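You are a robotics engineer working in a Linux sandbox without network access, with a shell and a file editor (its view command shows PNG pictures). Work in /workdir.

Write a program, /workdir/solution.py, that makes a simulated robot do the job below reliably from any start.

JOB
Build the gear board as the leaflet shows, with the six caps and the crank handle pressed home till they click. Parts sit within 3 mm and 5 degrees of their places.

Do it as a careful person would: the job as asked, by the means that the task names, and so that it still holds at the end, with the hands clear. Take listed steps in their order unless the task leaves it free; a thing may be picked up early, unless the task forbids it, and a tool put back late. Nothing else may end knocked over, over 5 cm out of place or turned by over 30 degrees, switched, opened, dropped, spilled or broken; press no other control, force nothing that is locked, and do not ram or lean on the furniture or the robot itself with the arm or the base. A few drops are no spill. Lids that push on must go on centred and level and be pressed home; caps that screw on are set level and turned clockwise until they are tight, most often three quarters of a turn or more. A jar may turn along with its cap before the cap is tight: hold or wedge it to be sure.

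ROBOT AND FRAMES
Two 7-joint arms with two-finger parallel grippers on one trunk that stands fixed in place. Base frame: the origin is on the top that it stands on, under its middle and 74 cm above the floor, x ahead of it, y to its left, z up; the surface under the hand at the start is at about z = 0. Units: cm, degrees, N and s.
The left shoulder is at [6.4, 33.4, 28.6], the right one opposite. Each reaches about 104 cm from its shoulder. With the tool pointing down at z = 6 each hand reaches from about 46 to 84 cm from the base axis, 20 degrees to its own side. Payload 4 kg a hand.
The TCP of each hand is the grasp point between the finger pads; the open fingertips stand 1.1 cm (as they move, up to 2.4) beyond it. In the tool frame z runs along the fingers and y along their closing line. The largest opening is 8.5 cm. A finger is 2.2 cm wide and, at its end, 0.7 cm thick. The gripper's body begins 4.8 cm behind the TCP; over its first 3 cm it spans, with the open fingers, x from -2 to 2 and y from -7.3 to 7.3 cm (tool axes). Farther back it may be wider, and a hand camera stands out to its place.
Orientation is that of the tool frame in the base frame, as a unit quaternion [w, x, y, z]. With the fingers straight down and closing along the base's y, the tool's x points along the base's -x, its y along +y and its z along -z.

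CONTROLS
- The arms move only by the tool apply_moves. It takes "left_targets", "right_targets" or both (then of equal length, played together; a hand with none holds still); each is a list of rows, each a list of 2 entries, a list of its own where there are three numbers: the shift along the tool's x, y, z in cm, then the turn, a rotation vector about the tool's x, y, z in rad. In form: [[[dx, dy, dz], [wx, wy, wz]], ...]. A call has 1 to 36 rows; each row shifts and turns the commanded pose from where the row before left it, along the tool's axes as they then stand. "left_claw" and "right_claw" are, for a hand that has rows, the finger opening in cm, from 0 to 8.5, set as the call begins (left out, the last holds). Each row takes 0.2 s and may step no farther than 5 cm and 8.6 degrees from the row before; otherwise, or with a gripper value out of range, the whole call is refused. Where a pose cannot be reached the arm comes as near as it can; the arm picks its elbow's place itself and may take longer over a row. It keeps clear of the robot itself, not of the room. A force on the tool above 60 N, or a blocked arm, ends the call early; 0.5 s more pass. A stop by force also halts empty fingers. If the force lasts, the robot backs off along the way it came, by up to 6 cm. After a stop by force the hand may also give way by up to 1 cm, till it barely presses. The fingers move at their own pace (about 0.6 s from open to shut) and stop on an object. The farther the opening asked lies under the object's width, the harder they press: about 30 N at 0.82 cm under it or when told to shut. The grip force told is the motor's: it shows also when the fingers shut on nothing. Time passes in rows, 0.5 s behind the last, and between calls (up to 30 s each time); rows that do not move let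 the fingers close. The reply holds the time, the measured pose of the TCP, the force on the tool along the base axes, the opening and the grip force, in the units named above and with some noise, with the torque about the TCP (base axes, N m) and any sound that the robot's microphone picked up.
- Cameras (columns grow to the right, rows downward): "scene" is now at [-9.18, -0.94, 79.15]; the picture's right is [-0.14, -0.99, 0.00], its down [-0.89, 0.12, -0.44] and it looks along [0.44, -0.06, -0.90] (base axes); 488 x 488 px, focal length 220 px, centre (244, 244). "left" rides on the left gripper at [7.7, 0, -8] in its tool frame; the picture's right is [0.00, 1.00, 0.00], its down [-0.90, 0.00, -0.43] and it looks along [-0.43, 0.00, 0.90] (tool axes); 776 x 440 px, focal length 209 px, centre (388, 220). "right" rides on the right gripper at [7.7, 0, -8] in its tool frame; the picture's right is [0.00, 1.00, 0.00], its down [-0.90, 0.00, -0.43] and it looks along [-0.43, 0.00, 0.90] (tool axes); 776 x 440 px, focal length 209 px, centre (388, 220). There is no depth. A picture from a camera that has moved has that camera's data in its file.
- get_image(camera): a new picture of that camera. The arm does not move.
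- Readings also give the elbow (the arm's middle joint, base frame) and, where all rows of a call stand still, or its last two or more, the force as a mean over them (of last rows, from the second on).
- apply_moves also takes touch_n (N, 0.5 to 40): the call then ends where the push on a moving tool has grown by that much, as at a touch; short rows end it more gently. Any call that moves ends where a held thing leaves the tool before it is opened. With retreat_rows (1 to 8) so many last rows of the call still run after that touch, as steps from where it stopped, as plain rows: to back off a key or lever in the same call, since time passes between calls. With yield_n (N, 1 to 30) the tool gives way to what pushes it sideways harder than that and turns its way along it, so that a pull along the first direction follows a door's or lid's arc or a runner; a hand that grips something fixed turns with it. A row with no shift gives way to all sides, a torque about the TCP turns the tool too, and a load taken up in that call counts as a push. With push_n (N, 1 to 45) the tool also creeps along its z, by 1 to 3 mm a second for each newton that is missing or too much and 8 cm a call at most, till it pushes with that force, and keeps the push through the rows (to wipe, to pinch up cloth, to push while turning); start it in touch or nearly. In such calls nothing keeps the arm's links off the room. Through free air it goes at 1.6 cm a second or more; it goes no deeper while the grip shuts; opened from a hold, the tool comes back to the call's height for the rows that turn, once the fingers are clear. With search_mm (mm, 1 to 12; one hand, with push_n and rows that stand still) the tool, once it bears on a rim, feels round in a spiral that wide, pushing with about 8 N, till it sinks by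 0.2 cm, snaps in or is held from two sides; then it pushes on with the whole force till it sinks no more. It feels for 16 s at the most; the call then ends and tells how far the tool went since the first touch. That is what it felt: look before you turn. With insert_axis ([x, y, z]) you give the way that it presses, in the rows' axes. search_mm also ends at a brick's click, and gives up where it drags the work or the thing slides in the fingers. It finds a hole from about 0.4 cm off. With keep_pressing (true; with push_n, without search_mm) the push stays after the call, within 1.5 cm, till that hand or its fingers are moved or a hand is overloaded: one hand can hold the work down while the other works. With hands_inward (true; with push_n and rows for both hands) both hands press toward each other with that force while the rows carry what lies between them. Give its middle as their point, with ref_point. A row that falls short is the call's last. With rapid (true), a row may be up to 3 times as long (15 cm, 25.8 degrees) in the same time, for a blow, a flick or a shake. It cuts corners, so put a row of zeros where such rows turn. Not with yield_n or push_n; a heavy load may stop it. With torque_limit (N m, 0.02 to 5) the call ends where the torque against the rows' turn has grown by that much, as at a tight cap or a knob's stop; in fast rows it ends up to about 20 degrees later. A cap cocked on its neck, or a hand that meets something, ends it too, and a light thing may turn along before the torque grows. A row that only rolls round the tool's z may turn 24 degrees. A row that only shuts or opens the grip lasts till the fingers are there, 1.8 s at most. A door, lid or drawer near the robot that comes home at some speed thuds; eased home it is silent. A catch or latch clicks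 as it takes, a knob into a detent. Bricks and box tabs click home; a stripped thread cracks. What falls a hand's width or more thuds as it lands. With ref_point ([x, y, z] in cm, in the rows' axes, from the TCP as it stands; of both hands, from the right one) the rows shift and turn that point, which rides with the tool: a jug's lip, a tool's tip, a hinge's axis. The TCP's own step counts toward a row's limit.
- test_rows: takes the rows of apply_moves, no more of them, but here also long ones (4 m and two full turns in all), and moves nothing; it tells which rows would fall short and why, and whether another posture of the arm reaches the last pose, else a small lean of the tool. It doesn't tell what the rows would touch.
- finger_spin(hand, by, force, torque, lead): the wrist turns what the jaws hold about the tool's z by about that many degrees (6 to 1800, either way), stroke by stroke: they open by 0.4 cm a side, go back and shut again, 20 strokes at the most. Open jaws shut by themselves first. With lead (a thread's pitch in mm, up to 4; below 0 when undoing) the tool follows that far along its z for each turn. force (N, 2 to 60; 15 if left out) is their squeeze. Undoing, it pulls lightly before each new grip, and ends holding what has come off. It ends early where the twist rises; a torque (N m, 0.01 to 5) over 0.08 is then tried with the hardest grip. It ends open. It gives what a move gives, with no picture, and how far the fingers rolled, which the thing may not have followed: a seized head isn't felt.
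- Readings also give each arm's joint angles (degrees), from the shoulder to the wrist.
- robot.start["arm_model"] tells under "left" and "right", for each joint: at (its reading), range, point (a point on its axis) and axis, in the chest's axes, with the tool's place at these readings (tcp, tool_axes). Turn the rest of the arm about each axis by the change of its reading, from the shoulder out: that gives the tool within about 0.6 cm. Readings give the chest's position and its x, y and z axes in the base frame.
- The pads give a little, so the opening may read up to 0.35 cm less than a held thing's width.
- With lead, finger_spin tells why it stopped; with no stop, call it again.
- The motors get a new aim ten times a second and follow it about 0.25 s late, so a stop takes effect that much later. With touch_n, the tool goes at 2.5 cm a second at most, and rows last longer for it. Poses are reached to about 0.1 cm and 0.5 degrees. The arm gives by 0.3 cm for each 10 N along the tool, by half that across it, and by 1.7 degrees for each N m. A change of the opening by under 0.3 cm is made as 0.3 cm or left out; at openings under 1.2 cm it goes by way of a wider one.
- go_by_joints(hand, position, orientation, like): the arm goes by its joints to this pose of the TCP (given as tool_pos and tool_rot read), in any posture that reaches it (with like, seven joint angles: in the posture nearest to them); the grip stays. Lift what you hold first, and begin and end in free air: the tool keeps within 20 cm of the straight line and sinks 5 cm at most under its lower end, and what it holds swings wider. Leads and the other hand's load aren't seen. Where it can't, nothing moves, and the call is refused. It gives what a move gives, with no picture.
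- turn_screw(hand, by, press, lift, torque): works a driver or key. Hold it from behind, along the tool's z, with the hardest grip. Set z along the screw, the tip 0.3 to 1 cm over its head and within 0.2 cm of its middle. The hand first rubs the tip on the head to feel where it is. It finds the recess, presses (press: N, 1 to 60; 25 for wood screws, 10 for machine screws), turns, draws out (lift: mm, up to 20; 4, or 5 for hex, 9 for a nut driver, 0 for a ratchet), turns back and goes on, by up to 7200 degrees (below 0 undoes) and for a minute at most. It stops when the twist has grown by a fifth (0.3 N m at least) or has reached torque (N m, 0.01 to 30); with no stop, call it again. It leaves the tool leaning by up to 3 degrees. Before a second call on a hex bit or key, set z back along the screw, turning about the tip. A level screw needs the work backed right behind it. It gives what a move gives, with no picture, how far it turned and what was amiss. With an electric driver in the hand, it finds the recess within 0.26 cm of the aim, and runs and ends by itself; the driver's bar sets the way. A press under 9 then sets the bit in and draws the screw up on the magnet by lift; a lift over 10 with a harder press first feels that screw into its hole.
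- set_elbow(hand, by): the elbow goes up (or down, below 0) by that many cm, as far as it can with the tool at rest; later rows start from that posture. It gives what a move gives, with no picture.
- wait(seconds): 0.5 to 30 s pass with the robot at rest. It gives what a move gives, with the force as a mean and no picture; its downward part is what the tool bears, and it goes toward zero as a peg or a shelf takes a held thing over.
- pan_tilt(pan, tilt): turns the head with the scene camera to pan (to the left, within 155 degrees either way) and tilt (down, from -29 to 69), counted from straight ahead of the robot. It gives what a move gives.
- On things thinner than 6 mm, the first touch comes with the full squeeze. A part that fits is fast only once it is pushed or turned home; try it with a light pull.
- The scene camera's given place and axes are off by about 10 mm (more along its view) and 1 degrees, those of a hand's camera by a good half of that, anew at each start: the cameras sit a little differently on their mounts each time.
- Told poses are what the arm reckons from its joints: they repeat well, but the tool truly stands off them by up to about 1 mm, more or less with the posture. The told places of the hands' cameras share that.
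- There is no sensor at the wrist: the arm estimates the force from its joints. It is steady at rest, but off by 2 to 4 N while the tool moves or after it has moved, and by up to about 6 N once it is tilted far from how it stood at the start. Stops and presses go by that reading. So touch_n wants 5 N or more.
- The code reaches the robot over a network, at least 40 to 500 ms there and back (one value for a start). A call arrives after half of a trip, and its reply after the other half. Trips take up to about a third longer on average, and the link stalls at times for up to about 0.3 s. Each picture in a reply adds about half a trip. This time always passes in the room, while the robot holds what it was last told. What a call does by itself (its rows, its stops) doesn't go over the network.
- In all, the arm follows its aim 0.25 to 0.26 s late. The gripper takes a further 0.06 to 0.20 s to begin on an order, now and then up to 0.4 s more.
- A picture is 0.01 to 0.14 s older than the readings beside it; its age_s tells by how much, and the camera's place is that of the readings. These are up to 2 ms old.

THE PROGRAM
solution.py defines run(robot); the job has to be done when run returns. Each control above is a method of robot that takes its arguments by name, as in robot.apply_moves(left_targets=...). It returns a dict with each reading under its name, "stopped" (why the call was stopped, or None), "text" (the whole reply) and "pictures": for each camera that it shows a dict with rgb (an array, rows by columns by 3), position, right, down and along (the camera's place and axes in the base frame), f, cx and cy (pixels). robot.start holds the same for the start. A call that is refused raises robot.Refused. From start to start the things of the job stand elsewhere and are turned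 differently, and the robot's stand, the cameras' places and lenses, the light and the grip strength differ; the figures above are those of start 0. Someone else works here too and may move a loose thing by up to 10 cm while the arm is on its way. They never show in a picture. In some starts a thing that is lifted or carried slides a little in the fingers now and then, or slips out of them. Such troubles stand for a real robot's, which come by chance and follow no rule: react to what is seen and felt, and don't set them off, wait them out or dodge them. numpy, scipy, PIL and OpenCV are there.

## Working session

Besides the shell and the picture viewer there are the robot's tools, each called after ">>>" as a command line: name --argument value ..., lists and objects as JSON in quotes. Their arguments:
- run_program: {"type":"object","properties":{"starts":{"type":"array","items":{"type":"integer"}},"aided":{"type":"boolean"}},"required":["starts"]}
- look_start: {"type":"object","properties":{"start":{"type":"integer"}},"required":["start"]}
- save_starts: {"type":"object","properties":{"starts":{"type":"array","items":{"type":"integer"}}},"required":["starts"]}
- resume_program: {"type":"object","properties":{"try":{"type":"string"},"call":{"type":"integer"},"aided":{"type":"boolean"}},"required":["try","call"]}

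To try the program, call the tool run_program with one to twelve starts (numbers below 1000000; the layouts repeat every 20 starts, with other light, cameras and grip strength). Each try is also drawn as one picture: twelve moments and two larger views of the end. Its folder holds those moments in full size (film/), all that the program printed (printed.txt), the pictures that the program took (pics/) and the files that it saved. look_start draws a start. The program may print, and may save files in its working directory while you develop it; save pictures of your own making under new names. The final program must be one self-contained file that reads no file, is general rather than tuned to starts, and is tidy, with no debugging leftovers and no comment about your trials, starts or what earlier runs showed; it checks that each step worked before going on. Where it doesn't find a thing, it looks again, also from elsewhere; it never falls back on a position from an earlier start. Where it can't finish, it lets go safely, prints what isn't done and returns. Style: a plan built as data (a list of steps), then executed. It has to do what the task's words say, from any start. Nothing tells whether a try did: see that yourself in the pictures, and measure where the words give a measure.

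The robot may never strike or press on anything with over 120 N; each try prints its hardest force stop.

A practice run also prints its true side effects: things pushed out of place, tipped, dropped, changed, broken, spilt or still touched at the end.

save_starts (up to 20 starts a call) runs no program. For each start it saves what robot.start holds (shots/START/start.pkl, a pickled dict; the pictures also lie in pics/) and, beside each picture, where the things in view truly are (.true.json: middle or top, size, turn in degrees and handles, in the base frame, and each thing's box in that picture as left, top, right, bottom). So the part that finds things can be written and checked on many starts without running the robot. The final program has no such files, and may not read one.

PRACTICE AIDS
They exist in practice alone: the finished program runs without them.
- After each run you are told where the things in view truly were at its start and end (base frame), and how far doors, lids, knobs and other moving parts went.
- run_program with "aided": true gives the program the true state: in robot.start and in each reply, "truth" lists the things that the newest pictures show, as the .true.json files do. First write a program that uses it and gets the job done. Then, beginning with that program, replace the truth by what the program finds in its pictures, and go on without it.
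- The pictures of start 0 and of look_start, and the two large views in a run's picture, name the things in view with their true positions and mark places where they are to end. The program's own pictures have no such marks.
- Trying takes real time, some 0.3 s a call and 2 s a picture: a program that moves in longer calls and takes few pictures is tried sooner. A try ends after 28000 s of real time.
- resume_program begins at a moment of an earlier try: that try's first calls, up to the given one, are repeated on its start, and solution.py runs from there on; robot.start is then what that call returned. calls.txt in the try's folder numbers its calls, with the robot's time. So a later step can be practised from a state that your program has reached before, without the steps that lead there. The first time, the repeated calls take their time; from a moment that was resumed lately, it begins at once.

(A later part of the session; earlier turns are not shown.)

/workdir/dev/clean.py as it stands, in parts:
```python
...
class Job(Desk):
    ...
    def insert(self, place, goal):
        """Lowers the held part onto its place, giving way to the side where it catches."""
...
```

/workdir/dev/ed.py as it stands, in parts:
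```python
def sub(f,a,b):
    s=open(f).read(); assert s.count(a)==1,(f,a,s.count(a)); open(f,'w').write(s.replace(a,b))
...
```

```bash
cd /workdir && cat src/g_job.py; cat dev/hooks.py dev/build.sh dev/pr.sh dev/ed.py
```

```text
# ---------------------------------------------------------------- the job

CARRY_HEIGHT = 7.6          # of a held part's underside: above the pegs and caps
TRIES = 5
GRIP_TILTS = (15, 10, 20, 5, 25, 0, 30, -10)
RELAY_COST = 1.0            # of setting a part down and gripping it anew, as `strain` counts
# Shifts along and across the fingers to try, in turn, where a part does not go on.
TRIAL_SHIFTS = [(0, 0), (0, 0), (0.12, 0), (-0.12, 0), (0, 0.12), (0, -0.12), (0.25, 0), (-0.25, 0)]
# Ever firmer presses: the force that ends each, and its step, which adds to that force.
PRESSES = [(16, 0.1), (28, 0.1), (40, 0.1), (40, 0.22)]


@dataclass
class Transfer:
    """A way to move a part: the hand, the tool's pose in the part's frame, and the part's goal."""
    cost: float
    hand: Hand
    grasp: np.ndarray
    goal: np.ndarray


def grasp_pose(part, spin, tilt):
    """The tool's pose in a part's frame, with the fingers tilted about their closing line."""
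    sine, cosine = np.sin(np.radians(tilt)), np.cos(np.radians(tilt))
    tip = shift(-0.55 * np.clip(3 * sine, -1, 1) * cosine, 0, part.grip + 1.1 * abs(sine))
    return turn(z=spin) @ tip @ attitude(0, tilt) @ shift(z=-FINGERTIP)


def pressing_pose(spin, tilt):
    """The tool's pose that sets the shut fingertips, or their lower edge, on the origin."""
    return attitude(spin, tilt) @ shift(1.0 * np.sign(tilt), 0, -FINGERTIP)


class Job(Desk):
    """Carries out the steps of the plan."""

    def __init__(self, robot, plan):
        super().__init__(robot, list(dict.fromkeys(place for _, place in plan)))
        self.source = self.held = None  # the part in the hand: where it lay, its pose in the tool

    # ------------------------------------------------------------ keeping clear

    def stacked_on(self, place):
        """A place and the other one on the same peg."""
        return [other for other in self.places if length(place_of(other.seat - place.seat)[:2]) < 1]

    def obstacles(self, without):
        """What stands in a hand's way, as upright cylinders of x, y, radius and top."""
        things = [(item.part, item.pose) for item in self.loose if item not in without]
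        things += [(place.part, self.board @ place.seat) for place in self.places
                   if place.filled and place not in without]
        cylinders = [(0, 0, 5, 90)] + [(*hand.shoulder[:2], 7, 40) for hand in self.hands]
        for part, pose in things:
            for low, high, radius in ((0, 1.0, part.radius), (0, part.height, part.width / 2)):
                ends = carry(pose, [(0, 0, low), (0, 0, high)])
                cylinders.append((*ends.mean(0)[:2], radius + length(ends[1, :2] - ends[0, :2]) / 2,
                                  ends[:, 2].max() + radius * np.sin(np.radians(lean_of(pose)))))
        cylinders += [(*place_of(self.board @ place.seat)[:2], 0.5, PEG_TOP) for place in self.places
                      if place.part.teeth and place not in without]
        return np.array(cylinders)

    def strain(self, hand, pose, points, cylinders):
        """The cost of a tool pose by how near it is to the arm's limits and to other things."""
        inward, outward = np.minimum(hand.leeway(pose), hand.leeway(shift(z=7) @ pose))
        spin = hand.stance(pose)[3]
        across = -hand.side * bearing(carry(pose, [0, 0, -WRIST]) - hand.shoulder)
        if min(inward, outward) < 0 or not 18 < spin < 342 or across > 78:
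            return np.inf
        points = carry(pose, points)
        apart = np.hypot(points[:, :1] - cylinders[:, 0], points[:, 1:2] - cylinders[:, 1])
        over_board = np.abs(carry(inverse(self.board), points)) - [*BOARD_HALF, BOARD_TOP - 0.5]
        room = min(np.maximum(apart - cylinders[:, 2], points[:, 2:] - cylinders[:, 3]).min(),
                   over_board.max(1).min(), hand.room_to_leaflet(pose) - 1)
        if room < 0.15 or points[:, 2].min() < 0.05:
            return np.inf
        return (3 * max(0, 0.9 - room) + 0.1 * max(0, 2 - inward) + 0.1 * max(0, 8 - outward)
                + 0.02 * max(0, across - 45) + 0.15 * max(0, across - 66)
                + 0.03 * max(0, abs(spin - 180) - 145) + 0.002 * spin)

    def easiest(self, tools, opening, place):
        """Of several poses of the tool, the one that suits best, and the hand for it."""
        points, around = hand_points(opening), self.obstacles(self.stacked_on(place))
        cost, hand, tool = min(((self.strain(hand, tool, points, around) + extra
                                 + 0.3 * (hand is not self.hand), hand, tool)
                                for extra, tool in tools for hand in self.hands), key=lambda way: way[0])
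        if not np.isfinite(cost):
            raise Setback(f"neither hand reaches the {place.name}")
        self.engage(hand, place_of(tool))
        return hand, tool

    def plan_transfer(self, item, seat, period, around):
        """The easiest way to take a part to a seat, on which it may be turned by `period`."""
        part = item.part
        spins = np.arange(0, 359.9, part.period / max(1, round(part.period / 12)) or 12)
        apart = spins[:, None] - spins
        barred = np.where(np.abs(wrap(apart, period or spins[1])) < 0.1, 0, np.inf)
        at_source, at_seat = hand_points(part.width + 2), hand_points(part.width + 1)
        ways = [Transfer(np.inf, None, None, None)]
        for hand, tilt in itertools.product(self.hands, GRIP_TILTS):
            grasps = [grasp_pose(part, spin, tilt) for spin in spins]
            take = np.array([self.strain(hand, item.pose @ g, at_source, around) for g in grasps])
            if np.isfinite(take).any():
                put = np.array([self.strain(hand, seat @ g, at_seat, around) for g in grasps])
                costs = take[:, None] + put + barred + 0.02 * abs(tilt - 15) + 0.2 * (hand is not self.hand)
                first, last = np.unravel_index(costs.argmin(), costs.shape)
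                ways.append(Transfer(costs[first, last], hand, grasps[first],
                                     seat @ turn(z=-apart[first, last])))
        return min(ways, key=lambda way: way.cost)

    def plan_route(self, item, place):
        """The way to a place or, where that is awkward, to a handier spot on a tray.

        Also tells whether it is the former.
        """
        part, seat = item.part, self.board @ place.seat
        around = self.obstacles([item] + self.stacked_on(place))
        direct = self.plan_transfer(item, seat, part.period, around)
        routes = [(direct.cost, direct, True)]
        if direct.cost > RELAY_COST + 0.8 and part is not CRANK:
            for rest in self.rests:
                room = np.hypot(*(around[:, :2] - rest[:2, 3]).T) - around[:, 2]
                if room.min() > part.radius + 0.5:
                    first = self.plan_transfer(item, rest, 0, around)
                    second = self.plan_transfer(Loose(part, rest), seat, 0, around)
                    routes.append((first.cost + second.cost + RELAY_COST, first, False))
        cost, way, is_direct = min(routes, key=lambda route: route[0])
        if not np.isfinite(cost):
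            raise Setback(f"neither hand can take the {part.name} to its place")
        return way, is_direct

    # ------------------------------------------------------------ handling

    def take(self, item, way):
        """Grips a part, after a close look and one more just above it."""
        part = item.part
        hand = way.hand
        self.engage(hand, place_of(item.pose), place_of(way.goal))
        _, _, _, spin, tilt, _ = hand.stance(item.pose @ way.grasp)
        self.confirm(item, self.look_at(place_of(item.pose), CLOSE_LOOK, spin, min(tilt, 20)))
        above = item.pose @ shift(z=part.height - part.grip + 0.6) @ way.grasp
        hand.travel(shift(z=max(SAFE_HEIGHT - above[2, 3], 1.5)) @ above, claw=part.width + 2)
        if hand.slide(above, step=0.5, touch=10):
            raise Setback(f"something is in the way to the {part.name}")
        self.confirm(item, hand.look())
        if hand.slide(item.pose @ way.grasp, step=0.25, touch=8):
            raise Setback(f"something is in the way to the {part.name}")
        hand.grip(0)
        if abs(hand.opening - part.width) > 0.3:
            raise Setback(f"the fingers missed the {part.name}")
        self.source, self.held = item, inverse(hand.pose) @ item.pose
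        self.held[1, 3] -= carry(self.held, (part.grip + 0.5) * UP)[1]
        self.loose.remove(item)

    def lift(self):
        hand = self.hand
        hand.rise(hand.pose[2, 3] + CARRY_HEIGHT - (hand.pose @ self.held)[2, 3])
        if hand.opening < self.source.part.width - 0.4:
            raise Setback(f"the {self.source.part.name} has slipped out")

    def sight_held(self, view):
        """The pose of the held part in the tool's frame; it may have slid in the fingers."""
        part, pose = self.source.part, view.tool @ self.held
        axes = pose @ turn(z=bearing((inverse(pose) @ view.tool)[:3, 1]) - 90) @ shift(z=part.grip + 0.5)
        spread = [0.3, 0.1, 0.12, 0.7, 2.0, 5 if part.teeth else 0.01]
        fits = []
        for slid in (0, 0.25, -0.25, 0.5, -0.5):
            guess = axes @ shift(slid) @ inverse(axes) @ pose
            fits.append(fit([view], part.model, guess, spread, (4, 3, 2), axes @ shift(slid)))
            if fits[-1].match > 0.7:
                break
        best = max(fits, key=lambda found: found.match)
        if best.match < 0.4:
            raise Setback(f"the {part.name} does not sit well in the fingers")
        view.hide(carry(best.pose, part.model[0].rings.reshape(-1, 3)), 2)
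        return inverse(view.tool) @ best.pose

    def aim(self, place):
        """Looks at the held part over its place. Returns the tool's pose that seats it."""
        view = self.hand.look()
        self.held = self.sight_held(view)
        seat = self.sight_board(view) @ place.seat
        if place.part is CRANK:
            wheel = self.places[0]
            on_wheel = inverse(wheel.seat) @ place.seat
            found = fit([view], wheel.part.model[::2], seat @ inverse(on_wheel),
                        [0.1, 0.1, 0.05, 0.2, 0.2, 5])
            if not is_clear(found):
                raise Setback("the crank hole is not to be seen")
            seat = found.pose @ on_wheel
        return nearest_turn(place.part, seat, view.tool @ self.held) @ inverse(self.held)

    def insert(self, place, goal):
        """Lowers the held part onto its place, giving way to the side where it catches."""
        hand, part = self.hand, place.part
        for above in (0.9, 0.55, 0.3):
            hand.slide(shift(z=part.depth + above) @ goal, step=0.3)
        free, way = place_of(goal), place_of(goal - hand.pose)
        for force in (5, 8, 9, 10):
            way[2] = goal[2, 3] - 0.45 - hand.pose[2, 3]
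            hand.slide(shift(*way) @ hand.pose, step=0.135, touch=force)
            gap = hand.pose[2, 3] - goal[2, 3]
            if gap < 0.35:
                return True
            way = 1.5 * (place_of(hand.pose) - free)
            free += way
            if gap > part.depth - 0.3 and force > 5 and length(way[:2]) < 0.05:
                break
        return False

    def turn_true(self, place):
        """Turns the held gear on its peg till its teeth stand as the leaflet shows."""
        for _ in range(3):
            view = self.hand.look()
            self.held = self.sight_held(view)
            seat = self.sight_board(view) @ place.seat
            turned = wrap(bearing((inverse(seat) @ view.tool @ self.held)[:3, 0]), place.part.period)
            if abs(turned) < 1.2:
                return
            self.hand.slide(seat @ turn(z=-turned) @ inverse(seat) @ self.hand.pose, step=0.1)

    def let_go(self):
        self.hand.grip(self.source.part.width + 1)
        self.source = self.held = None
        self.hand.rise()

    def put_on(self, place, goal):
        hand, part = self.hand, place.part
        self.lift()
        hand.travel(shift(z=CARRY_HEIGHT - goal[2, 3]) @ goal @ inverse(self.held))
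        for trial in TRIAL_SHIFTS:
            hand.slide(shift(z=goal[2, 3] + part.depth + 1.4 - (hand.pose @ self.held)[2, 3]) @ hand.pose)
            tool = self.aim(place)
            tool = shift(*(tool[:3, :2] @ trial)[:2]) @ tool
            hand.sounds.clear()
            if self.insert(place, tool):
                if part.teeth:
                    self.turn_true(place)
                self.let_go()
                place.clicked = hand.sounds[-1:] in (["snap"], ["click"])
                return
        raise Setback(f"the {place.name} does not go on")

    def set_down(self, pose):
        """Carries the held part to a pose on the table or a tray, and lets it go there."""
        hand, item = self.hand, self.source
        self.lift()
        tool = pose @ inverse(self.held)
        hand.travel(shift(z=CARRY_HEIGHT - pose[2, 3]) @ tool)
        hand.slide(shift(z=1.2) @ tool, step=0.5, touch=8)
        hand.slide(shift(z=-0.6) @ tool, step=0.12, touch=5)
        self.note(item.part, hand.pose @ self.held)
        self.let_go()

    def release(self):
        """Sets down what is still held, and opens the fingers."""
        hand = self.hand
        hand.grip(None)
        if self.source and hand.opening > self.source.part.width - 0.4:
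            self.set_down(self.source.pose)
        self.source = self.held = None
        hand.grip(max(hand.opening, 4.5))

    def recover(self, place):
        """After a setback: frees the hand and looks at the work afresh."""
        self.release()
        spot = place_of(self.hand.pose) * [1, 1, 0]
        if not self.check(place):
            self.survey(spot, place.part)

    # ------------------------------------------------------------ the steps

    def fit(self, place):
        """Fetches a part and puts it on its place."""
        if place.filled:
            return
        for _ in range(3):
            item = self.find_loose(place.part)
            way, is_direct = self.plan_route(item, place)
            self.take(item, way)
            if is_direct:
                self.put_on(place, way.goal)
                break
            self.set_down(way.goal)
            self.survey(place_of(way.goal), place.part)
        if not self.check(place):
            raise Setback(f"the {place.name} is not on its seat")

    def mesh(self, place):
        """Turns a gear on its peg till it is down and its teeth stand as the leaflet shows."""
        self.fit(place)
        part = place.part
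        raised, turned = place.errors()
        if raised < 0.5 and abs(turned) < 2.0:
            return
        found = place.seat @ shift(z=raised * (raised > 0.5)) @ turn(z=turned)
        hand, tool = self.easiest([(0.02 * abs(tilt - 15), self.board @ found @ grasp_pose(part, spin, tilt))
                                   for spin in range(0, 360, 12) for tilt in (0, 15, 25)],
                                  part.width + 1.2, place)
        grasp = inverse(self.board @ found) @ tool
        hand.travel(shift(z=SAFE_HEIGHT - tool[2, 3]) @ tool, claw=part.width + 1.2)
        board = self.sight_board(hand.look())
        if hand.slide(board @ found @ grasp, step=0.3, touch=8):
            raise Setback(f"something is in the way to the {part.name}")
        hand.grip(0)
        self.source = Loose(part, board @ found)
        self.held = inverse(hand.pose) @ self.source.pose
        try:
            self.turn_true(place)
            if raised > 0.5:
                hand.slide(shift(z=-raised - 0.3) @ hand.pose, step=0.12, touch=5)
        finally:
            self.let_go()
        if not self.check(place) or place.errors()[0] > 0.5 or abs(place.errors()[1]) > 2.5:
            raise Setback(f"the {part.name} does not mesh")

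    def press(self, place):
        """Presses a cap or the crank handle with shut fingertips, ever harder till it clicks."""
        self.fit(place)
        if place.clicked:
            return
        top = self.board @ shift(*place_of(place.pose)[:2], place.seat[2, 3] + place.part.height)
        hand, tool = self.easiest([(0.03 * tilt + 0.5 * (tilt > 0), top @ pressing_pose(spin, tilt))
                                   for spin in range(0, 360, 15) for tilt in (0, 10, 15, 20, 25)], 0, place)
        hand.travel(shift(z=max(SAFE_HEIGHT - tool[2, 3], 1.5)) @ tool, claw=0)
        hand.slide(shift(z=1.0) @ tool, step=0.5)
        hand.slide(shift(z=0.8) @ tool)
        hand.sounds.clear()
        for force, step in PRESSES:
            hand.slide(shift(z=-2.8) @ hand.pose, step=step, touch=force)
            if hand.sounds:
                break
        is_down = abs(hand.pose[2, 3] - tool[2, 3]) < 0.3
        hand.rise()
        hand.grip(4.5)
        place.clicked = hand.sounds[-1] != "pop" if hand.sounds else is_down
        if not place.clicked:
            raise Setback(f"the {place.name} has not clicked")

    def inspect(self, place):
        """A last look at a place; whatever has come amiss there is put right."""
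        self.check(place)
        (self.mesh if place.part.teeth else self.press)(place)

    def perform(self, action, place):
        """Carries out a step; after a setback it takes stock and tries again."""
        for attempt in range(TRIES):
            try:
                if attempt:
                    self.recover(place)
                return getattr(self, action)(place)
            except Setback as setback:
                print(f"{action} {place.name}: {setback}")
        raise Setback(f"{action} {place.name} has failed {TRIES} times")

    def withdraw(self):
        """Frees the hands and takes them clear of the work."""
        for move in [self.release] + [lambda hand=hand: self.stand_aside(hand) for hand in self.hands]:
            try:
                move()
            except (Setback, self.robot.Refused) as why:
                print(f"While withdrawing: {why}")


def run(robot):
    plan = make_plan()
    job = Job(robot, plan)
    done = 0
    try:
        job.prepare()
        for action, place in plan:
            job.perform(action, place)
            done += 1
        print("The gear board is built.")
    except (Setback, robot.Refused) as why:
        print(f"Stopped: {why}")
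        print("Not done:", ", ".join(f"{action} {place.name}" for action, place in plan[done:]))
    job.withdraw()


# ================= development hooks =================
import builtins as _bi, pickle as _pk, time as _tm, traceback as _tb
np.set_printoptions(precision=2, suppress=True, linewidth=200)
_S = dict(t=0, truth=[], log=[], n=0)
class _Rob:
    def __init__(s, r): s._r = r; s.start = r.start; s.Refused = r.Refused; _S['log'].append(('start', {}, _strip(r.start)))
    def __getattr__(s, n):
        def call(**kw):
            r = getattr(s._r, n)(**kw); _S['n'] += 1; _S['log'].append((n, kw, _strip(r))); _S['t'] = r.get('time_s', _S['t']); _S['r'] = r
            if r.get('truth'): _S['truth'] = r['truth']
            ex = [l for l in r['text'].split('\n') if any(w in l for w in ('heard', 'reach', 'leant', 'blocked', 'passed'))]
            if ex: _p('   !', [e[:150] for e in ex])
            return r
        return call
def _strip(r):
    r = dict(r); r['pictures'] = {k: {a: b for a, b in v.items() if a != 'rgb'} for k, v in r.get('pictures', {}).items()}; return r
def _p(*a): print(f"[{_S['n']} {_S['t']:.0f}]", *a)
def _rv(T): return Rotation.from_matrix(T[:3, :3]).as_rotvec(degrees=True)
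def _true(part, pose):
    n = 'peg cap' if part is CAP else part.name; c = carry(pose, [0, 0, part.height / 2]); ts = [t for t in _S['truth'] if t['name'] == n]
    if not ts: return ''
    t = min(ts, key=lambda t: length(t['centre'] - c)); return f"err {c - t['centre']} {wrap(bearing(pose[:3,0]) - t['yaw'], part.period) if part.period else 0:.1f} tilt {t['tilt']}"
def _wrap(cls, name):
    def deco(f):
        old = getattr(cls, name); setattr(cls, name, lambda s, *a, **k: f(old, s, *a, **k))
    return deco
_fit0 = fit
def fit(*a, **k): f = _fit0(*a, **k); _S['fit'] = f; return f
@_wrap(Job, 'adjust_camera')
def _(old, s, h, *a):
    r = old(s, h, *a)
    if a[2] < 9: _p('calib', h.name, round(r, 2), h.mount[:3, 3], s.board[:3, 3], round(bearing(s.board[:3, 0]), 2))
    return r
@_wrap(Job, 'survey')
def _(old, s, *a, **k):
    old(s, *a, **k); _p('survey', a[0][:2], [f"{i.part.name[:3]} {i.pose[0,3]:.0f},{i.pose[1,3]:.0f},{i.pose[2,3]:.1f},{lean_of(i.pose):.0f}" for i in s.loose])
@_wrap(Job, 'examine')
def _(old, s, part, pt):
    old(s, part, pt); i = s.loose[-1] if s.loose else None; _p('examine', part.name, pt, i and (i.part.name, i.pose[:3,3], i.pose[:3,2], _true(i.part, i.pose)))
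@_wrap(Job, 'take')
def _(old, s, item, way):
    old(s, item, way); h = s.hand; _p('TOOK', item.part.name, h.name, round(way.cost, 1), h.stance(h.pose)[[0,1,3,4]].round(), '->', h.stance(way.goal @ inverse(s.held))[[0,1,3,4]].round(), h.opening, _true(item.part, item.pose))
@_wrap(Hand, 'untwist')
def _(old, s, g):
    j = s.joints; old(s, g); _p('UNTWIST', s.name, j.round(), s.joints.round())
@_wrap(Job, 'sight_held')
def _(old, s, v):
    h0 = s.held; h = old(s, v); d = (v.tool @ h) @ inverse(v.tool @ h0); _S['hm'] = f"held {h[:3,3] - h0[:3,3]} rot {_rv(shift() @ inverse(v.tool) @ d @ v.tool).round(1)} m {_S['fit'].match:.2f}"; return h
@_wrap(Job, 'aim')
def _(old, s, place):
    b0 = s.board; g = old(s, place); f = _S['fit']; _p('  aim', _S['hm'], f"board m {f.match:.2f} n {f.support} d {(s.board - b0)[:2,3]} z {f.pose[2,3]:.2f}", _true(place.part, s.hand.pose @ s.held)); return g
@_wrap(Hand, 'slide')
def _(old, s, goal, step=1.5, touch=None):
    r = old(s, goal, step, touch); _S.setdefault('sl', []).append((touch, r, s.pose, _S['r'][s.name + '_ft_force'])); return r
@_wrap(Job, 'insert')
def _(old, s, place, goal):
    _S['sl'] = []
    try: return old(s, place, goal)
    finally: _p('  insert', ' '.join(f"{t or ''}{'' if r or not t else 'x'}{(p - goal)[:3,3]}".replace(' ', ',').replace(',,', ',') for t, r, p, F in _S['sl'][2:]))
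@_wrap(Job, 'sight_placed')
def _(old, s, place, v):
    p = old(s, place, v)
    _p('  placed', place.name, None if p is None else f"{(p - place.seat)[:3,3]} {wrap(bearing((inverse(place.seat) @ p)[:3,0]), place.part.period) if place.part.period else 0:.1f} " + _true(place.part, s.board @ p), place.clicked); return p
@_wrap(Job, 'press')
def _(old, s, place):
    _S['sl'] = []
    try: return old(s, place)
    finally:
        if _S['sl']: _p('  press', s.hand.name, ' '.join(f"{t}{'' if r else 'x'}:{p[2,3] - FINGERTIP:.2f}/{F[2]:.0f}" for t, r, p, F in _S['sl'] if t), place.clicked)
_run0 = run
def run(robot):
    t0 = _tm.process_time()
    try: _run0(_Rob(robot))
    except Exception: print(_tb.format_exc())
    finally:
        _pk.dump(_S['log'], open('log.pkl', 'wb')); _p('cpu', round(_tm.process_time() - t0)); _bi.print('\n' * 3000, end='')
#!/bin/sh
cd /workdir; cat src/[a-z]_*.py > dev/clean.py
if [ "$1" = clean ]; then cp dev/clean.py solution.py; else cat dev/clean.py dev/hooks.py > solution.py; fi
python3 -c "import ast;ast.parse(open('solution.py').read())" && wc -l solution.py
#!/bin/sh
# pr.sh RUN [grep pattern]
grep -v '^$' runs/$1/printed.txt | grep -E "${2:-.}" | cut -c1-${3:-190}
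def sub(f,a,b):
    s=open(f).read(); assert s.count(a)==1,(f,a,s.count(a)); open(f,'w').write(s.replace(a,b))
def between(f,a,b,new):
    s=open(f).read(); assert s.count(a)==1,(f,a,s.count(a)); i=s.index(a); j=s.index(b,i) if b else len(s); open(f,'w').write(s[:i]+new+s[j:])
D='src/f_desk.py'
A,V,C,H,F,J,K='src/a_head.py','src/b_vision.py','src/c_kit.py','src/d_hand.py','src/e_find.py','src/g_job.py','dev/hooks.py'
```

```bash
cd /workdir && python3 - <<'E'
import sys; sys.path.insert(0,'dev')
from ed import *
sub(J,"for tilt in (0, 10, 15, 20, 25)], 0, place)","for tilt in (0, 10, 15, 20, 25, 30)], 0, place)")
E
dev/build.sh
```

```text
1400 solution.py
```

>>> run_program --starts '[5,0,1,2]' --aided true

```text
start 5: the program ran to its end; ended at 875 s after 426 calls; force stops 0; side effects: none; picture: runs/012_start5/film.png
truly, at the start (base frame, cm): gear board middle [26.4, -13.4, 3.0], turned -90.0 degrees; blue gear middle [35.3, 14.5, 1.7], turned -84.0 degrees; yellow gear middle [34.7, 25.7, 1.7], turned -47.0 degrees; green gear middle [36.0, -38.0, 1.7], turned -16.0 degrees; red gear middle [23.5, 12.2, 1.7], turned 27.0 degrees; purple gear middle [23.0, -37.7, 1.7], turned 58.0 degrees; orange gear middle [22.8, 23.8, 1.7], turned 101.0 degrees; peg cap middle [20.8, -45.5, 1.2], turned -135.0 degrees; peg cap middle [20.8, -51.3, 1.2], turned -135.0 degrees; peg cap middle [26.4, -45.5, 1.2], turned -135.0 degrees; peg cap middle [26.4, -51.3, 1.2], turned -135.0 degrees; peg cap middle [32.0, -45.5, 1.2], turned -135.0 degrees; peg cap middle [32.0, -51.3, 1.2], turned -135.0 degrees; crank handle middle [37.5, -51.0, 3.3], turned -135.0 degrees; leaflet middle [53.8, -13.4, 13.3], turned -91.0 degrees; grey cap tray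 middle [29.0, -44.0, 0.8], turned -90.0 degrees
truly, at the end (base frame, cm): gear board middle [26.5, -13.4, 3.0], turned -90.0 degrees; blue gear middle [24.2, -3.7, 3.7], turned 173.0 degrees; yellow gear middle [28.8, -7.7, 3.7], turned -130.0 degrees; green gear middle [26.4, -12.2, 3.7], turned 24.0 degrees; red gear middle [29.8, -16.6, 3.7], turned 19.0 degrees; purple gear middle [25.8, -19.1, 3.7], turned 67.0 degrees; orange gear middle [24.1, -24.0, 3.7], turned 143.0 degrees; peg cap middle [20.8, -45.5, 1.2], turned -135.0 degrees; peg cap middle [20.8, -51.3, 1.2], turned -135.0 degrees; peg cap middle [26.4, -45.5, 1.2], turned -135.0 degrees; peg cap middle [26.4, -51.3, 1.2], turned -135.0 degrees; peg cap middle [32.0, -45.5, 1.2], turned -135.0 degrees; peg cap middle [32.0, -51.3, 1.2], turned -135.0 degrees; crank handle middle [37.5, -51.0, 3.3], turned -135.0 degrees; grey cap tray middle [29.0, -44.0, 0.8], turned -90.0 degrees; grey gear tray middle [28.8, 18.8, 0.7], turned -84.0 degrees

start 0: the program ran to its end; ended at 1099 s after 588 calls; force stops 0; side effects: none; picture: runs/012_start0/film.png
truly, at the start (base frame, cm): gear board middle [30.0, -9.9, 3.0], turned -90.0 degrees; blue gear middle [36.6, 18.5, 1.7], turned -84.0 degrees; yellow gear middle [36.0, 29.7, 1.7], turned -47.0 degrees; green gear middle [39.2, -34.3, 1.7], turned -17.0 degrees; red gear middle [24.7, 16.3, 1.7], turned 27.0 degrees; purple gear middle [26.3, -33.8, 1.7], turned 57.0 degrees; orange gear middle [24.1, 27.9, 1.7], turned 101.0 degrees; peg cap middle [23.9, -41.5, 1.2], turned -136.0 degrees; peg cap middle [23.7, -47.3, 1.2], turned -136.0 degrees; peg cap middle [29.5, -41.6, 1.2], turned -136.0 degrees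; peg cap middle [29.3, -47.4, 1.2], turned -136.0 degrees; peg cap middle [35.1, -41.7, 1.2], turned -136.0 degrees; peg cap middle [34.9, -47.5, 1.2], turned -136.0 degrees; crank handle middle [40.4, -47.4, 3.3], turned -136.0 degrees; leaflet middle [57.0, -9.9, 13.3], turned -90.0 degrees; grey cap tray middle [32.1, -40.2, 0.8], turned -91.0 degrees
truly, at the end (base frame, cm): gear board middle [30.0, -9.9, 3.0], turned -90.0 degrees; blue gear middle [27.8, -0.1, 3.7], turned 169.0 degrees; yellow gear middle [32.4, -4.2, 3.7], turned -129.0 degrees; green gear middle [29.9, -8.7, 3.7], turned 24.0 degrees; red gear middle [33.4, -13.1, 3.7], turned 128.0 degrees; purple gear middle [29.3, -15.6, 3.7], turned 27.0 degrees; orange gear middle [27.7, -20.5, 3.7], turned 109.0 degrees; peg cap middle [32.3, -4.2, 5.9], turned -79.0 degrees; peg cap middle [29.3, -15.7, 5.9], turned -64.0 degrees; peg cap middle [27.8, -0.1, 5.9], turned -65.0 degrees; peg cap middle [33.4, -13.1, 6.0], turned -76.0 degrees; peg cap middle [29.9, -8.7, 5.9], turned -77.0 degrees; peg cap middle [27.7, -20.5, 5.9], turned -77.0 degrees; crank handle middle [25.2, 0.4, 5.2], turned -156.0 degrees; grey cap tray middle [32.1, -40.2, 0.8], turned -91.0 degrees; grey gear tray middle [30.1, 22.9, 0.7], turned -84.0 degrees

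start 1: the program ran to its end; ended at 1083 s after 549 calls; force stops 0; side effects: none; picture: runs/012_start1/film.png
truly, at the start (base frame, cm): gear board middle [26.4, -20.5, 3.0], turned -90.0 degrees; blue gear middle [35.0, 5.0, 1.7], turned -90.0 degrees; yellow gear middle [35.5, 16.2, 1.7], turned -53.0 degrees; green gear middle [36.0, -45.0, 1.7], turned -16.0 degrees; red gear middle [23.0, 4.0, 1.7], turned 21.0 degrees; purple gear middle [23.0, -44.8, 1.7], turned 58.0 degrees; orange gear middle [23.5, 15.6, 1.7], turned 95.0 degrees; peg cap middle [20.8, -52.5, 1.2], turned -135.0 degrees; peg cap middle [20.8, -58.3, 1.2], turned -135.0 degrees; peg cap middle [26.4, -52.5, 1.2], turned -135.0 degrees; peg cap middle [26.4, -58.3, 1.2], turned -135.0 degrees; peg cap middle [32.0, -52.5, 1.2], turned -135.0 degrees; peg cap middle [32.0, -58.3, 1.2], turned -135.0 degrees; crank handle middle [37.5, -58.0, 3.3], turned -135.0 degrees; grey cap tray middle [29.0, -51.0, 0.8], turned -90.0 degrees; grey gear tray middle [29.0, 10.0, 0.7], turned -90.0 degrees
truly, at the end (base frame, cm): gear board middle [26.5, -20.5, 3.0], turned -90.0 degrees; blue gear middle [24.3, -10.7, 3.7], turned 170.0 degrees; yellow gear middle [28.9, -14.8, 3.7], turned -81.0 degrees; green gear middle [26.4, -19.3, 3.7], turned 22.0 degrees; red gear middle [29.8, -23.7, 3.7], turned 162.0 degrees; purple gear middle [25.7, -26.3, 3.7], turned 106.0 degrees; orange gear middle [24.1, -31.1, 3.7], turned 175.0 degrees; peg cap middle [26.4, -19.3, 5.9], turned -64.0 degrees; peg cap middle [24.2, -31.1, 5.9], turned -64.0 degrees; peg cap middle [24.3, -10.7, 5.9], turned -51.0 degrees; peg cap middle [29.9, -23.7, 5.9], turned -64.0 degrees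; peg cap middle [25.7, -26.3, 5.9], turned -75.0 degrees; grey cap tray middle [29.0, -51.0, 0.8], turned -90.0 degrees; swing speed dial middle [66.1, 63.3, -2.8], turned to 0.0 degrees (shut 0.0, open 120.0); grey gear tray middle [29.0, 10.0, 0.7], turned -90.0 degrees
truly, parts that move: swing speed dial turns from 0 (shut) to 120 (open) degrees: 0 at the start, 0 to 0 on the way, 0 at the end

start 2: the program ran to its end; ended at 718 s after 355 calls; force stops 0; side effects: none; picture: runs/012_start2/film.png
truly, at the start (base frame, cm): gear board middle [30.0, 11.3, 3.0], turned -90.0 degrees; blue gear middle [36.9, 37.2, 1.7], turned -86.0 degrees; yellow gear middle [36.7, 48.4, 1.7], turned -49.0 degrees; green gear middle [39.5, -13.2, 1.7], turned -16.0 degrees; red gear middle [25.0, 35.4, 1.7], turned 25.0 degrees; purple gear middle [26.6, -13.0, 1.7], turned 58.0 degrees; orange gear middle [24.8, 47.0, 1.7], turned 99.0 degrees; peg cap middle [24.3, -20.7, 1.2], turned -135.0 degrees; peg cap middle [24.3, -26.5, 1.2], turned -135.0 degrees; peg cap middle [29.9, -20.7, 1.2], turned -135.0 degrees; peg cap middle [29.9, -26.5, 1.2], turned -135.0 degrees; peg cap middle [35.5, -20.7, 1.2], turned -135.0 degrees; peg cap middle [35.5, -26.5, 1.2], turned -135.0 degrees; crank handle middle [41.0, -26.2, 3.3], turned -135.0 degrees; leaflet middle [57.0, 11.3, 13.3], turned -90.0 degrees; grey cap tray middle [32.5, -19.2, 0.8], turned -90.0 degrees
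truly, at the end (base frame, cm): gear board middle [30.0, 11.3, 3.0], turned -90.0 degrees; blue gear middle [27.8, 21.1, 3.7], turned 170.0 degrees; yellow gear middle [32.3, 17.1, 3.7], turned -174.0 degrees; green gear middle [29.9, 12.5, 3.7], turned -6.0 degrees; red gear middle [33.3, 8.1, 3.7], turned -53.0 degrees; purple gear middle [29.2, 5.6, 3.7], turned 66.0 degrees; orange gear middle [27.6, 0.7, 3.7], turned 77.0 degrees; peg cap middle [29.9, 12.5, 5.9], turned -147.0 degrees; peg cap middle [24.3, -26.6, 1.2], turned -135.0 degrees; peg cap middle [27.8, 21.1, 5.9], turned -147.0 degrees; peg cap middle [33.4, 8.1, 5.9], turned 177.0 degrees; peg cap middle [32.3, 17.0, 5.9], turned -155.0 degrees; peg cap middle [35.7, -26.8, 1.2], turned -134.0 degrees; crank handle middle [41.0, -26.3, 3.3], turned -136.0 degrees; grey gear tray middle [30.6, 41.8, 0.7], turned -86.0 degrees
```

```bash
cd /workdir && dev/pr.sh 012_start5 'TOOK|: |UNTW|Stopped|Not done|survey|Trace|Error|!' 200 | cut -c1-200 | head -60
```

```text
[35 84] survey [ 27.47 -44.41] ['gre 36,-38,0.4,0', 'pur 23,-38,0.4,0', 'cap 32,-51,0.4,0']
[39 92] survey [27.48 17.59] ['gre 36,-38,0.4,0', 'pur 23,-38,0.4,0', 'cap 32,-51,0.4,0', 'blu 35,14,0.4,0', 'yel 35,26,0.4,0', 'red 23,12,0.4,0', 'ora 23,24,0.4,0']
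[46 109] TOOK blue gear left 1.0 [ 36.  15. 103.  30.] -> [25. -4. 29. 30.] 2.53 err [-0.   -0.06  0.  ] -0.1 tilt 0
[67 153] TOOK yellow gear left 0.6 [35. 26. 68. 20.] -> [29. -8. 31. 20.] 2.48 err [-0.07  0.06  0.  ] -0.2 tilt 0
fit yellow gear: stopped in row 6 (left hand): the held thing left the tool; the commanded pose is now the measured one
[78 174] survey [34.89 25.95] ['gre 36,-38,0.4,0', 'pur 23,-38,0.4,0', 'cap 32,-51,0.4,0', 'red 23,12,0.4,0', 'yel 35,26,0.4,0', 'ora 23,24,0.4,0']
[85 190] TOOK yellow gear left 0.6 [35. 26. 60. 20.] -> [29. -8. 31. 20.] 2.48 err [ 0.04 -0.01  0.  ] -0.7 tilt 0
[108 237] TOOK green gear right 0.6 [ 36. -38.  53.  15.] -> [ 26. -12.  38.  15.] 2.53 err [-0.02 -0.1   0.  ] 0.1 tilt 0
[130 284] TOOK red gear left 1.0 [24. 12. 41. 15.] -> [ 30. -17.  47.  15.] 2.39 err [-0.03  0.02  0.  ] -0.0 tilt 0
[151 334] TOOK purple gear right 1.0 [ 23. -37.  59.  25.] -> [ 26. -19.  18.  25.] 2.53 err [-0.04 -0.07  0.  ] -0.0 tilt 0
[173 379] TOOK orange gear left 1.0 [23. 24. 42. 20.] -> [ 24. -24. 127.  20.] 2.53 err [-0.01 -0.08  0.  ] 0.1 tilt 0
[209 454] survey [ 27.47 -44.41] ['cap 32,-51,0.4,0', 'cap 26,-45,0.4,0']
[232 493] survey [27.48 17.59] ['cap 32,-51,0.4,0', 'cap 26,-45,0.4,0']
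[254 529] survey [26.48 -3.41] ['cap 32,-51,0.4,0', 'cap 26,-45,0.4,0', 'cap 23,-3,4.1,80']
[277 574] survey [ 26.48 -23.41] ['cap 32,-51,0.4,0', 'cap 26,-45,0.4,0', 'cap 23,-3,4.1,80']
[299 611] survey [36.48 -3.41] ['cap 32,-51,0.4,0', 'cap 26,-45,0.4,0', 'cap 24,-4,5.3,159']
[321 648] survey [14.48 -3.41] ['cap 32,-51,0.4,0', 'cap 26,-45,0.4,0', 'cap 25,-4,5.2,127']
[343 686] survey [ 36.48 -23.41] ['cap 32,-51,0.4,0', 'cap 26,-45,0.4,0', 'cap 25,-4,5.2,127']
[356 715]    ! ['right hand out of reach, approached as far as the arm can: row 9 (row 9: joint 1, 7 at its end (1 is at the shoulder); short by 0.4 cm and 2.0 degrees']
[358 716]    ! ['right hand out of reach, approached as far as the arm can: row 2 (row 2: joint 1, 7 at its end (1 is at the shoulder); short by 0.7 cm and 4.0 degrees']
fit cap of the blue gear: the right hand fell short of its goal
press cap of the blue gear: the cap of the blue gear has not clicked
press cap of the blue gear: the cap of the blue gear has not clicked
press cap of the blue gear: the cap of the blue gear has not clicked
press cap of the blue gear: the cap of the blue gear has not clicked
press cap of the blue gear: the cap of the blue gear has not clicked
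Stopped: press cap of the blue gear has failed 5 times
Not done: press cap of the blue gear, fit cap of the yellow gear, press cap of the yellow gear, fit cap of the green gear, press cap of the green gear, fit cap of the red gear, press cap of the red ge
```

```bash
cd /workdir && dev/pr.sh 012_start2 'TOOK|: |UNTW|Stopped|Not done|Trace|Error|!' 200 | head -60
```

```text
[49 114] TOOK blue gear left 0.7 [37. 38. 97. 25.] -> [28. 21. 30. 25.] 2.52 err [-0.06  0.03  0.  ] -0.4 tilt 0
[69 152] TOOK yellow gear left 1.1 [37. 49. 36. 15.] -> [ 32.  17. 328.  15.] 2.44 err [0.09 0.07 0.  ] -1.4 tilt 0
[94 212] TOOK green gear left 0.3 [ 40. -13.  68.  15.] -> [30. 13. 64. 15.] 2.49 err [0.07 0.04 0.  ] 0.1 tilt 0
[116 251] TOOK red gear left 0.8 [25. 36. 63. 30.] -> [34.  8. 36. 30.] 2.52 err [-0.01  0.08  0.  ] -0.5 tilt 0
[137 288] TOOK purple gear left 0.5 [ 27. -13.  70.  15.] -> [29.  6. 62. 15.] 2.52 err [-0.05  0.01  0.  ] -0.0 tilt 0
[158 328] TOOK orange gear left 0.3 [25. 47. 40. 15.] -> [ 28.   1. 110.  15.] 2.52 err [ 0.03 -0.03  0.  ] -0.4 tilt 0
[179 368] TOOK cap left 0.5 [ 30. -21.  90.  15.] -> [28. 21. 41. 15.] 2.15 err [0.07 0.02 0.  ] 0.0 tilt 0
[197 399]    ! ['heard: snap']
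[206 418] TOOK cap left 0.5 [ 36. -21.  97.  15.] -> [33. 17. 43. 15.] 2.15 err [ 0.01 -0.    0.  ] 0.0 tilt 0
[223 449]    ! ['heard: snap']
[232 466] TOOK cap left 0.7 [ 25. -21.  95.  15.] -> [30. 13. 52. 15.] 2.15 err [0.1  0.02 0.  ] 0.0 tilt 0
[249 496]    ! ['heard: snap']
[259 516] TOOK cap left 0.6 [ 30. -26. 116.  15.] -> [34.  8. 42. 15.] 2.2 err [0.08 0.15 0.  ] 0.0 tilt 0
[276 545]    ! ['heard: snap']
fit cap of the purple gear: the fingers missed the cap
press cap of the purple gear: the cap of the purple gear has not clicked
press cap of the purple gear: the cap of the purple gear has not clicked
press cap of the purple gear: the cap of the purple gear has not clicked
press cap of the purple gear: the cap of the purple gear has not clicked
press cap of the purple gear: the cap of the purple gear has not clicked
Stopped: press cap of the purple gear has failed 5 times
Not done: press cap of the purple gear, fit cap of the orange gear, press cap of the orange gear, fit crank handle, press crank handle, inspect blue gear, inspect yellow gear, inspect green gear, insp
```

```bash
cd /workdir && dev/pr.sh 012_start5 '.' 200 | sed -n '/TOOK orange/,$p' | head -70; echo; dev/pr.sh 012_start2 '.' 200 | sed -n '/^.276/,$p' | head -30
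```

```text
[173 379] TOOK orange gear left 1.0 [23. 24. 42. 20.] -> [ 24. -24. 127.  20.] 2.53 err [-0.01 -0.08  0.  ] 0.1 tilt 0
[177 388]   aim held [ 0.01 -0.02  0.02] rot [ 0.4 -1.3  0.5] m 0.77 board m 0.79 n 71 d [-0.01 -0.01] z 0.00 err [ 0.08 -0.04 -0.  ] -0.3 tilt 0
[181 400]   insert [0.03,0.04,3.87] 5[-0.02,0.07,-0.02]
[187 416]   placed orange gear [-0.01  0.03  0.05] 0.9 err [ 0.04 -0.04  0.04] -0.0 tilt 0 False
[197 433] examine cap [ 36.72 -50.16   6.  ] ('cap', array([ 26.36, -45.5 ,   0.4 ]), array([0., 0., 1.]), 'err [-0.04  0.    0.  ] 0.0 tilt 0')
[203 443] examine cap [ 19.22 -54.41   1.5 ] ('cap', array([ 26.36, -45.5 ,   0.4 ]), array([0., 0., 1.]), 'err [-0.04  0.    0.  ] 0.0 tilt 0')
[209 454] examine cap [ 32.72 -54.41   1.5 ] ('cap', array([ 26.36, -45.5 ,   0.4 ]), array([0., 0., 1.]), 'err [-0.04  0.    0.  ] 0.0 tilt 0')
[209 454] survey [ 27.47 -44.41] ['cap 32,-51,0.4,0', 'cap 26,-45,0.4,0']
[220 473] examine cap [28.23  3.34  0.5 ] ('cap', array([ 26.36, -45.5 ,   0.4 ]), array([0., 0., 1.]), 'err [-0.04  0.    0.  ] 0.0 tilt 0')
[226 483] examine cap [25.23  3.34  0.5 ] ('cap', array([ 26.36, -45.5 ,   0.4 ]), array([0., 0., 1.]), 'err [-0.04  0.    0.  ] 0.0 tilt 0')
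[232 493] examine cap [26.98  3.34  0.5 ] ('cap', array([ 26.36, -45.5 ,   0.4 ]), array([0., 0., 1.]), 'err [-0.04  0.    0.  ] 0.0 tilt 0')
[232 493] survey [27.48 17.59] ['cap 32,-51,0.4,0', 'cap 26,-45,0.4,0']
[242 508] examine cap [24.23 -3.66  5.  ] ('cap', array([23.36, -3.34,  4.05]), array([ 0.93, -0.33,  0.17]), 'err [-2.3  41.9   2.98] 0.0 tilt 0')
[248 518] examine cap [28.23 -4.66  3.  ] ('cap', array([23.36, -3.34,  4.05]), array([ 0.93, -0.33,  0.17]), 'err [-2.3  41.9   2.98] 0.0 tilt 0')
[254 529] examine cap [27.48 -1.41  3.  ] ('cap', array([23.36, -3.34,  4.05]), array([ 0.93, -0.33,  0.17]), 'err [-2.3  41.9   2.98] 0.0 tilt 0')
[254 529] survey [26.48 -3.41] ['cap 32,-51,0.4,0', 'cap 26,-45,0.4,0', 'cap 23,-3,4.1,80']
[265 553] examine cap [ 17.23 -26.91   2.  ] ('cap', array([23.36, -3.34,  4.05]), array([ 0.93, -0.33,  0.17]), 'err [-2.3  41.9   2.98] 0.0 tilt 0')
[271 563] examine cap [ 21.48 -30.16   1.5 ] ('cap', array([23.36, -3.34,  4.05]), array([ 0.93, -0.33,  0.17]), 'err [-2.3  41.9   2.98] 0.0 tilt 0')
[277 574] examine cap [ 17.23 -18.66   2.  ] ('cap', array([23.36, -3.34,  4.05]), array([ 0.93, -0.33,  0.17]), 'err [-2.3  41.9   2.98] 0.0 tilt 0')
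[277 574] survey [ 26.48 -23.41] ['cap 32,-51,0.4,0', 'cap 26,-45,0.4,0', 'cap 23,-3,4.1,80']
[287 590] examine cap [44.48 -9.16  2.5 ] ('cap', array([23.36, -3.34,  4.05]), array([ 0.93, -0.33,  0.17]), 'err [-2.3  41.9   2.98] 0.0 tilt 0')
[293 601] examine cap [44.98 -4.41  3.5 ] ('cap', array([23.36, -3.34,  4.05]), array([ 0.93, -0.33,  0.17]), 'err [-2.3  41.9   2.98] 0.0 tilt 0')
[299 611] examine cap [23.98 -3.66  5.  ] ('cap', array([24.02, -3.76,  5.3 ]), array([ 0.34,  0.13, -0.93]), 'err [-2.11 41.85  3.35] 0.0 tilt 0')
[299 611] survey [36.48 -3.41] ['cap 32,-51,0.4,0', 'cap 26,-45,0.4,0', 'cap 24,-4,5.3,159']
[309 628] examine cap [24.23 -3.66  5.5 ] ('cap', array([24.74, -3.58,  5.23]), array([-0.78, -0.18, -0.6 ]), 'err [-2.29 41.78  3.56] 0.0 tilt 0')
[315 638] examine cap [20.73  2.59  6.  ] ('cap', array([24.74, -3.58,  5.23]), array([-0.78, -0.18, -0.6 ]), 'err [-2.29 41.78  3.56] 0.0 tilt 0')
[321 648] examine cap [27.23 -0.91  3.  ] ('cap', array([24.74, -3.58,  5.23]), array([-0.78, -0.18, -0.6 ]), 'err [-2.29 41.78  3.56] 0.0 tilt 0')
[321 648] survey [14.48 -3.41] ['cap 32,-51,0.4,0', 'cap 26,-45,0.4,0', 'cap 25,-4,5.2,127']
[331 665] examine cap [ 24.48 -30.41   6.5 ] ('cap', array([24.74, -3.58,  5.23]), array([-0.78, -0.18, -0.6 ]), 'err [-2.29 41.78  3.56] 0.0 tilt 0')
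[337 676] examine cap [ 24.48 -19.16   4.5 ] ('cap', array([24.74, -3.58,  5.23]), array([-0.78, -0.18, -0.6 ]), 'err [-2.29 41.78  3.56] 0.0 tilt 0')
[343 686] examine cap [ 28.73 -30.41   1.  ] ('cap', array([24.74, -3.58,  5.23]), array([-0.78, -0.18, -0.6 ]), 'err [-2.29 41.78  3.56] 0.0 tilt 0')
[343 686] survey [ 36.48 -23.41] ['cap 32,-51,0.4,0', 'cap 26,-45,0.4,0', 'cap 25,-4,5.2,127']
[353 705] examine cap [ 21.73 -30.66   0.5 ] ('cap', array([24.74, -3.58,  5.23]), array([-0.78, -0.18, -0.6 ]), 'err [-2.29 41.78  3.56] 0.0 tilt 0')
[356 715]    ! ['right hand out of reach, approached as far as the arm can: row 9 (row 9: joint 1, 7 at its end (1 is at the shoulder); short by 0.4 cm and 2.0 degrees']
[358 716]    ! ['right hand out of reach, approached as far as the arm can: row 2 (row 2: joint 1, 7 at its end (1 is at the shoulder); short by 0.7 cm and 4.0 degrees']
fit cap of the blue gear: the right hand fell short of its goal
[362 726]   placed cap of the blue gear [-0.03  0.24 -0.  ] 0.0 err [-2.14 42.09  4.7 ] 0.0 tilt 0 False
[371 750]   press right 16:5.90/1 28:5.90/3 40:5.90/2 40:5.90/2 False
press cap of the blue gear: the cap of the blue gear has not clicked
[375 755]   placed cap of the blue gear [-0.05  0.11  0.08] 0.0 err [-2.17 42.    4.78] 0.0 tilt 0 False
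[384 779]   press right 16:5.90/2 28:5.90/3 40:5.90/1 40:5.90/3 False
press cap of the blue gear: the cap of the blue gear has not clicked
[388 784]   placed cap of the blue gear [-0.06  0.15  0.27] 0.0 err [-2.18 42.02  4.97] 0.0 tilt 0 False
[397 808]   press right 16:5.90/3 28:5.90/4 40:5.90/1 40:5.90/2 False
press cap of the blue gear: the cap of the blue gear has not clicked
[401 813]   placed cap of the blue gear [-0.05  0.16  0.39] 0.0 err [-2.17 42.02  5.09] 0.0 tilt 0 False
[410 837]   press right 16:5.89/1 28:5.89/2 40:5.89/2 40:5.89/2 False
press cap of the blue gear: the cap of the blue gear has not clicked
[414 841]   placed cap of the blue gear [-0.06  0.14  0.28] 0.0 err [-2.22 42.04  4.98] 0.0 tilt 0 False
[423 865]   press right 16:5.87/0 28:5.87/2 40:5.87/2 40:5.87/1 False
press cap of the blue gear: the cap of the blue gear has not clicked
Stopped: press cap of the blue gear has failed 5 times
Not done: press cap of the blue gear, fit cap of the yellow gear, press cap of the yellow gear, fit cap of the green gear, press cap of the green gear, fit cap of the red gear, press cap of the red ge
[426 875] cpu 28

[276 545]    ! ['heard: snap']
[278 548]   press left 16:6.58/1 True
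fit cap of the purple gear: the fingers missed the cap
[291 574]   placed cap of the purple gear [-0.    0.21  0.45] 0.0 err [-4.17 -2.25  0.45] 0.0 tilt 0 False
[300 600]   press left 16:5.77/2 28:5.77/2 40:5.77/1 40:5.77/2 False
press cap of the purple gear: the cap of the purple gear has not clicked
[304 604]   placed cap of the purple gear [ 0.19 -0.1   0.14] 0.0 err [-3.92 -2.63  0.14] 0.0 tilt 0 False
[313 627]   press left 16:5.75/1 28:5.75/1 40:5.75/2 40:5.75/2 False
press cap of the purple gear: the cap of the purple gear has not clicked
[317 632]   placed cap of the purple gear [ 0.17 -0.11  0.09] 0.0 err [-3.96 -2.67  0.09] 0.0 tilt 0 False
[326 655]   press left 16:5.75/1 28:5.75/2 40:5.75/2 40:5.75/2 False
press cap of the purple gear: the cap of the purple gear has not clicked
[330 659]   placed cap of the purple gear [ 0.18 -0.11  0.09] 0.0 err [-3.96 -2.67  0.09] 0.0 tilt 0 False
[339 682]   press left 16:5.76/2 28:5.76/1 40:5.76/2 40:5.76/3 False
press cap of the purple gear: the cap of the purple gear has not clicked
[343 687]   placed cap of the purple gear [ 0.17 -0.14  0.08] 0.0 err [-3.93 -2.64  0.08] 0.0 tilt 0 False
[352 710]   press left 16:5.75/2 28:5.75/2 40:5.75/2 40:5.75/2 False
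press cap of the purple gear: the cap of the purple gear has not clicked
Stopped: press cap of the purple gear has failed 5 times
Not done: press cap of the purple gear, fit cap of the orange gear, press cap of the orange gear, fit crank handle, press crank handle, inspect blue gear, inspect yellow gear, inspect green gear, insp
[355 718] cpu 16
```

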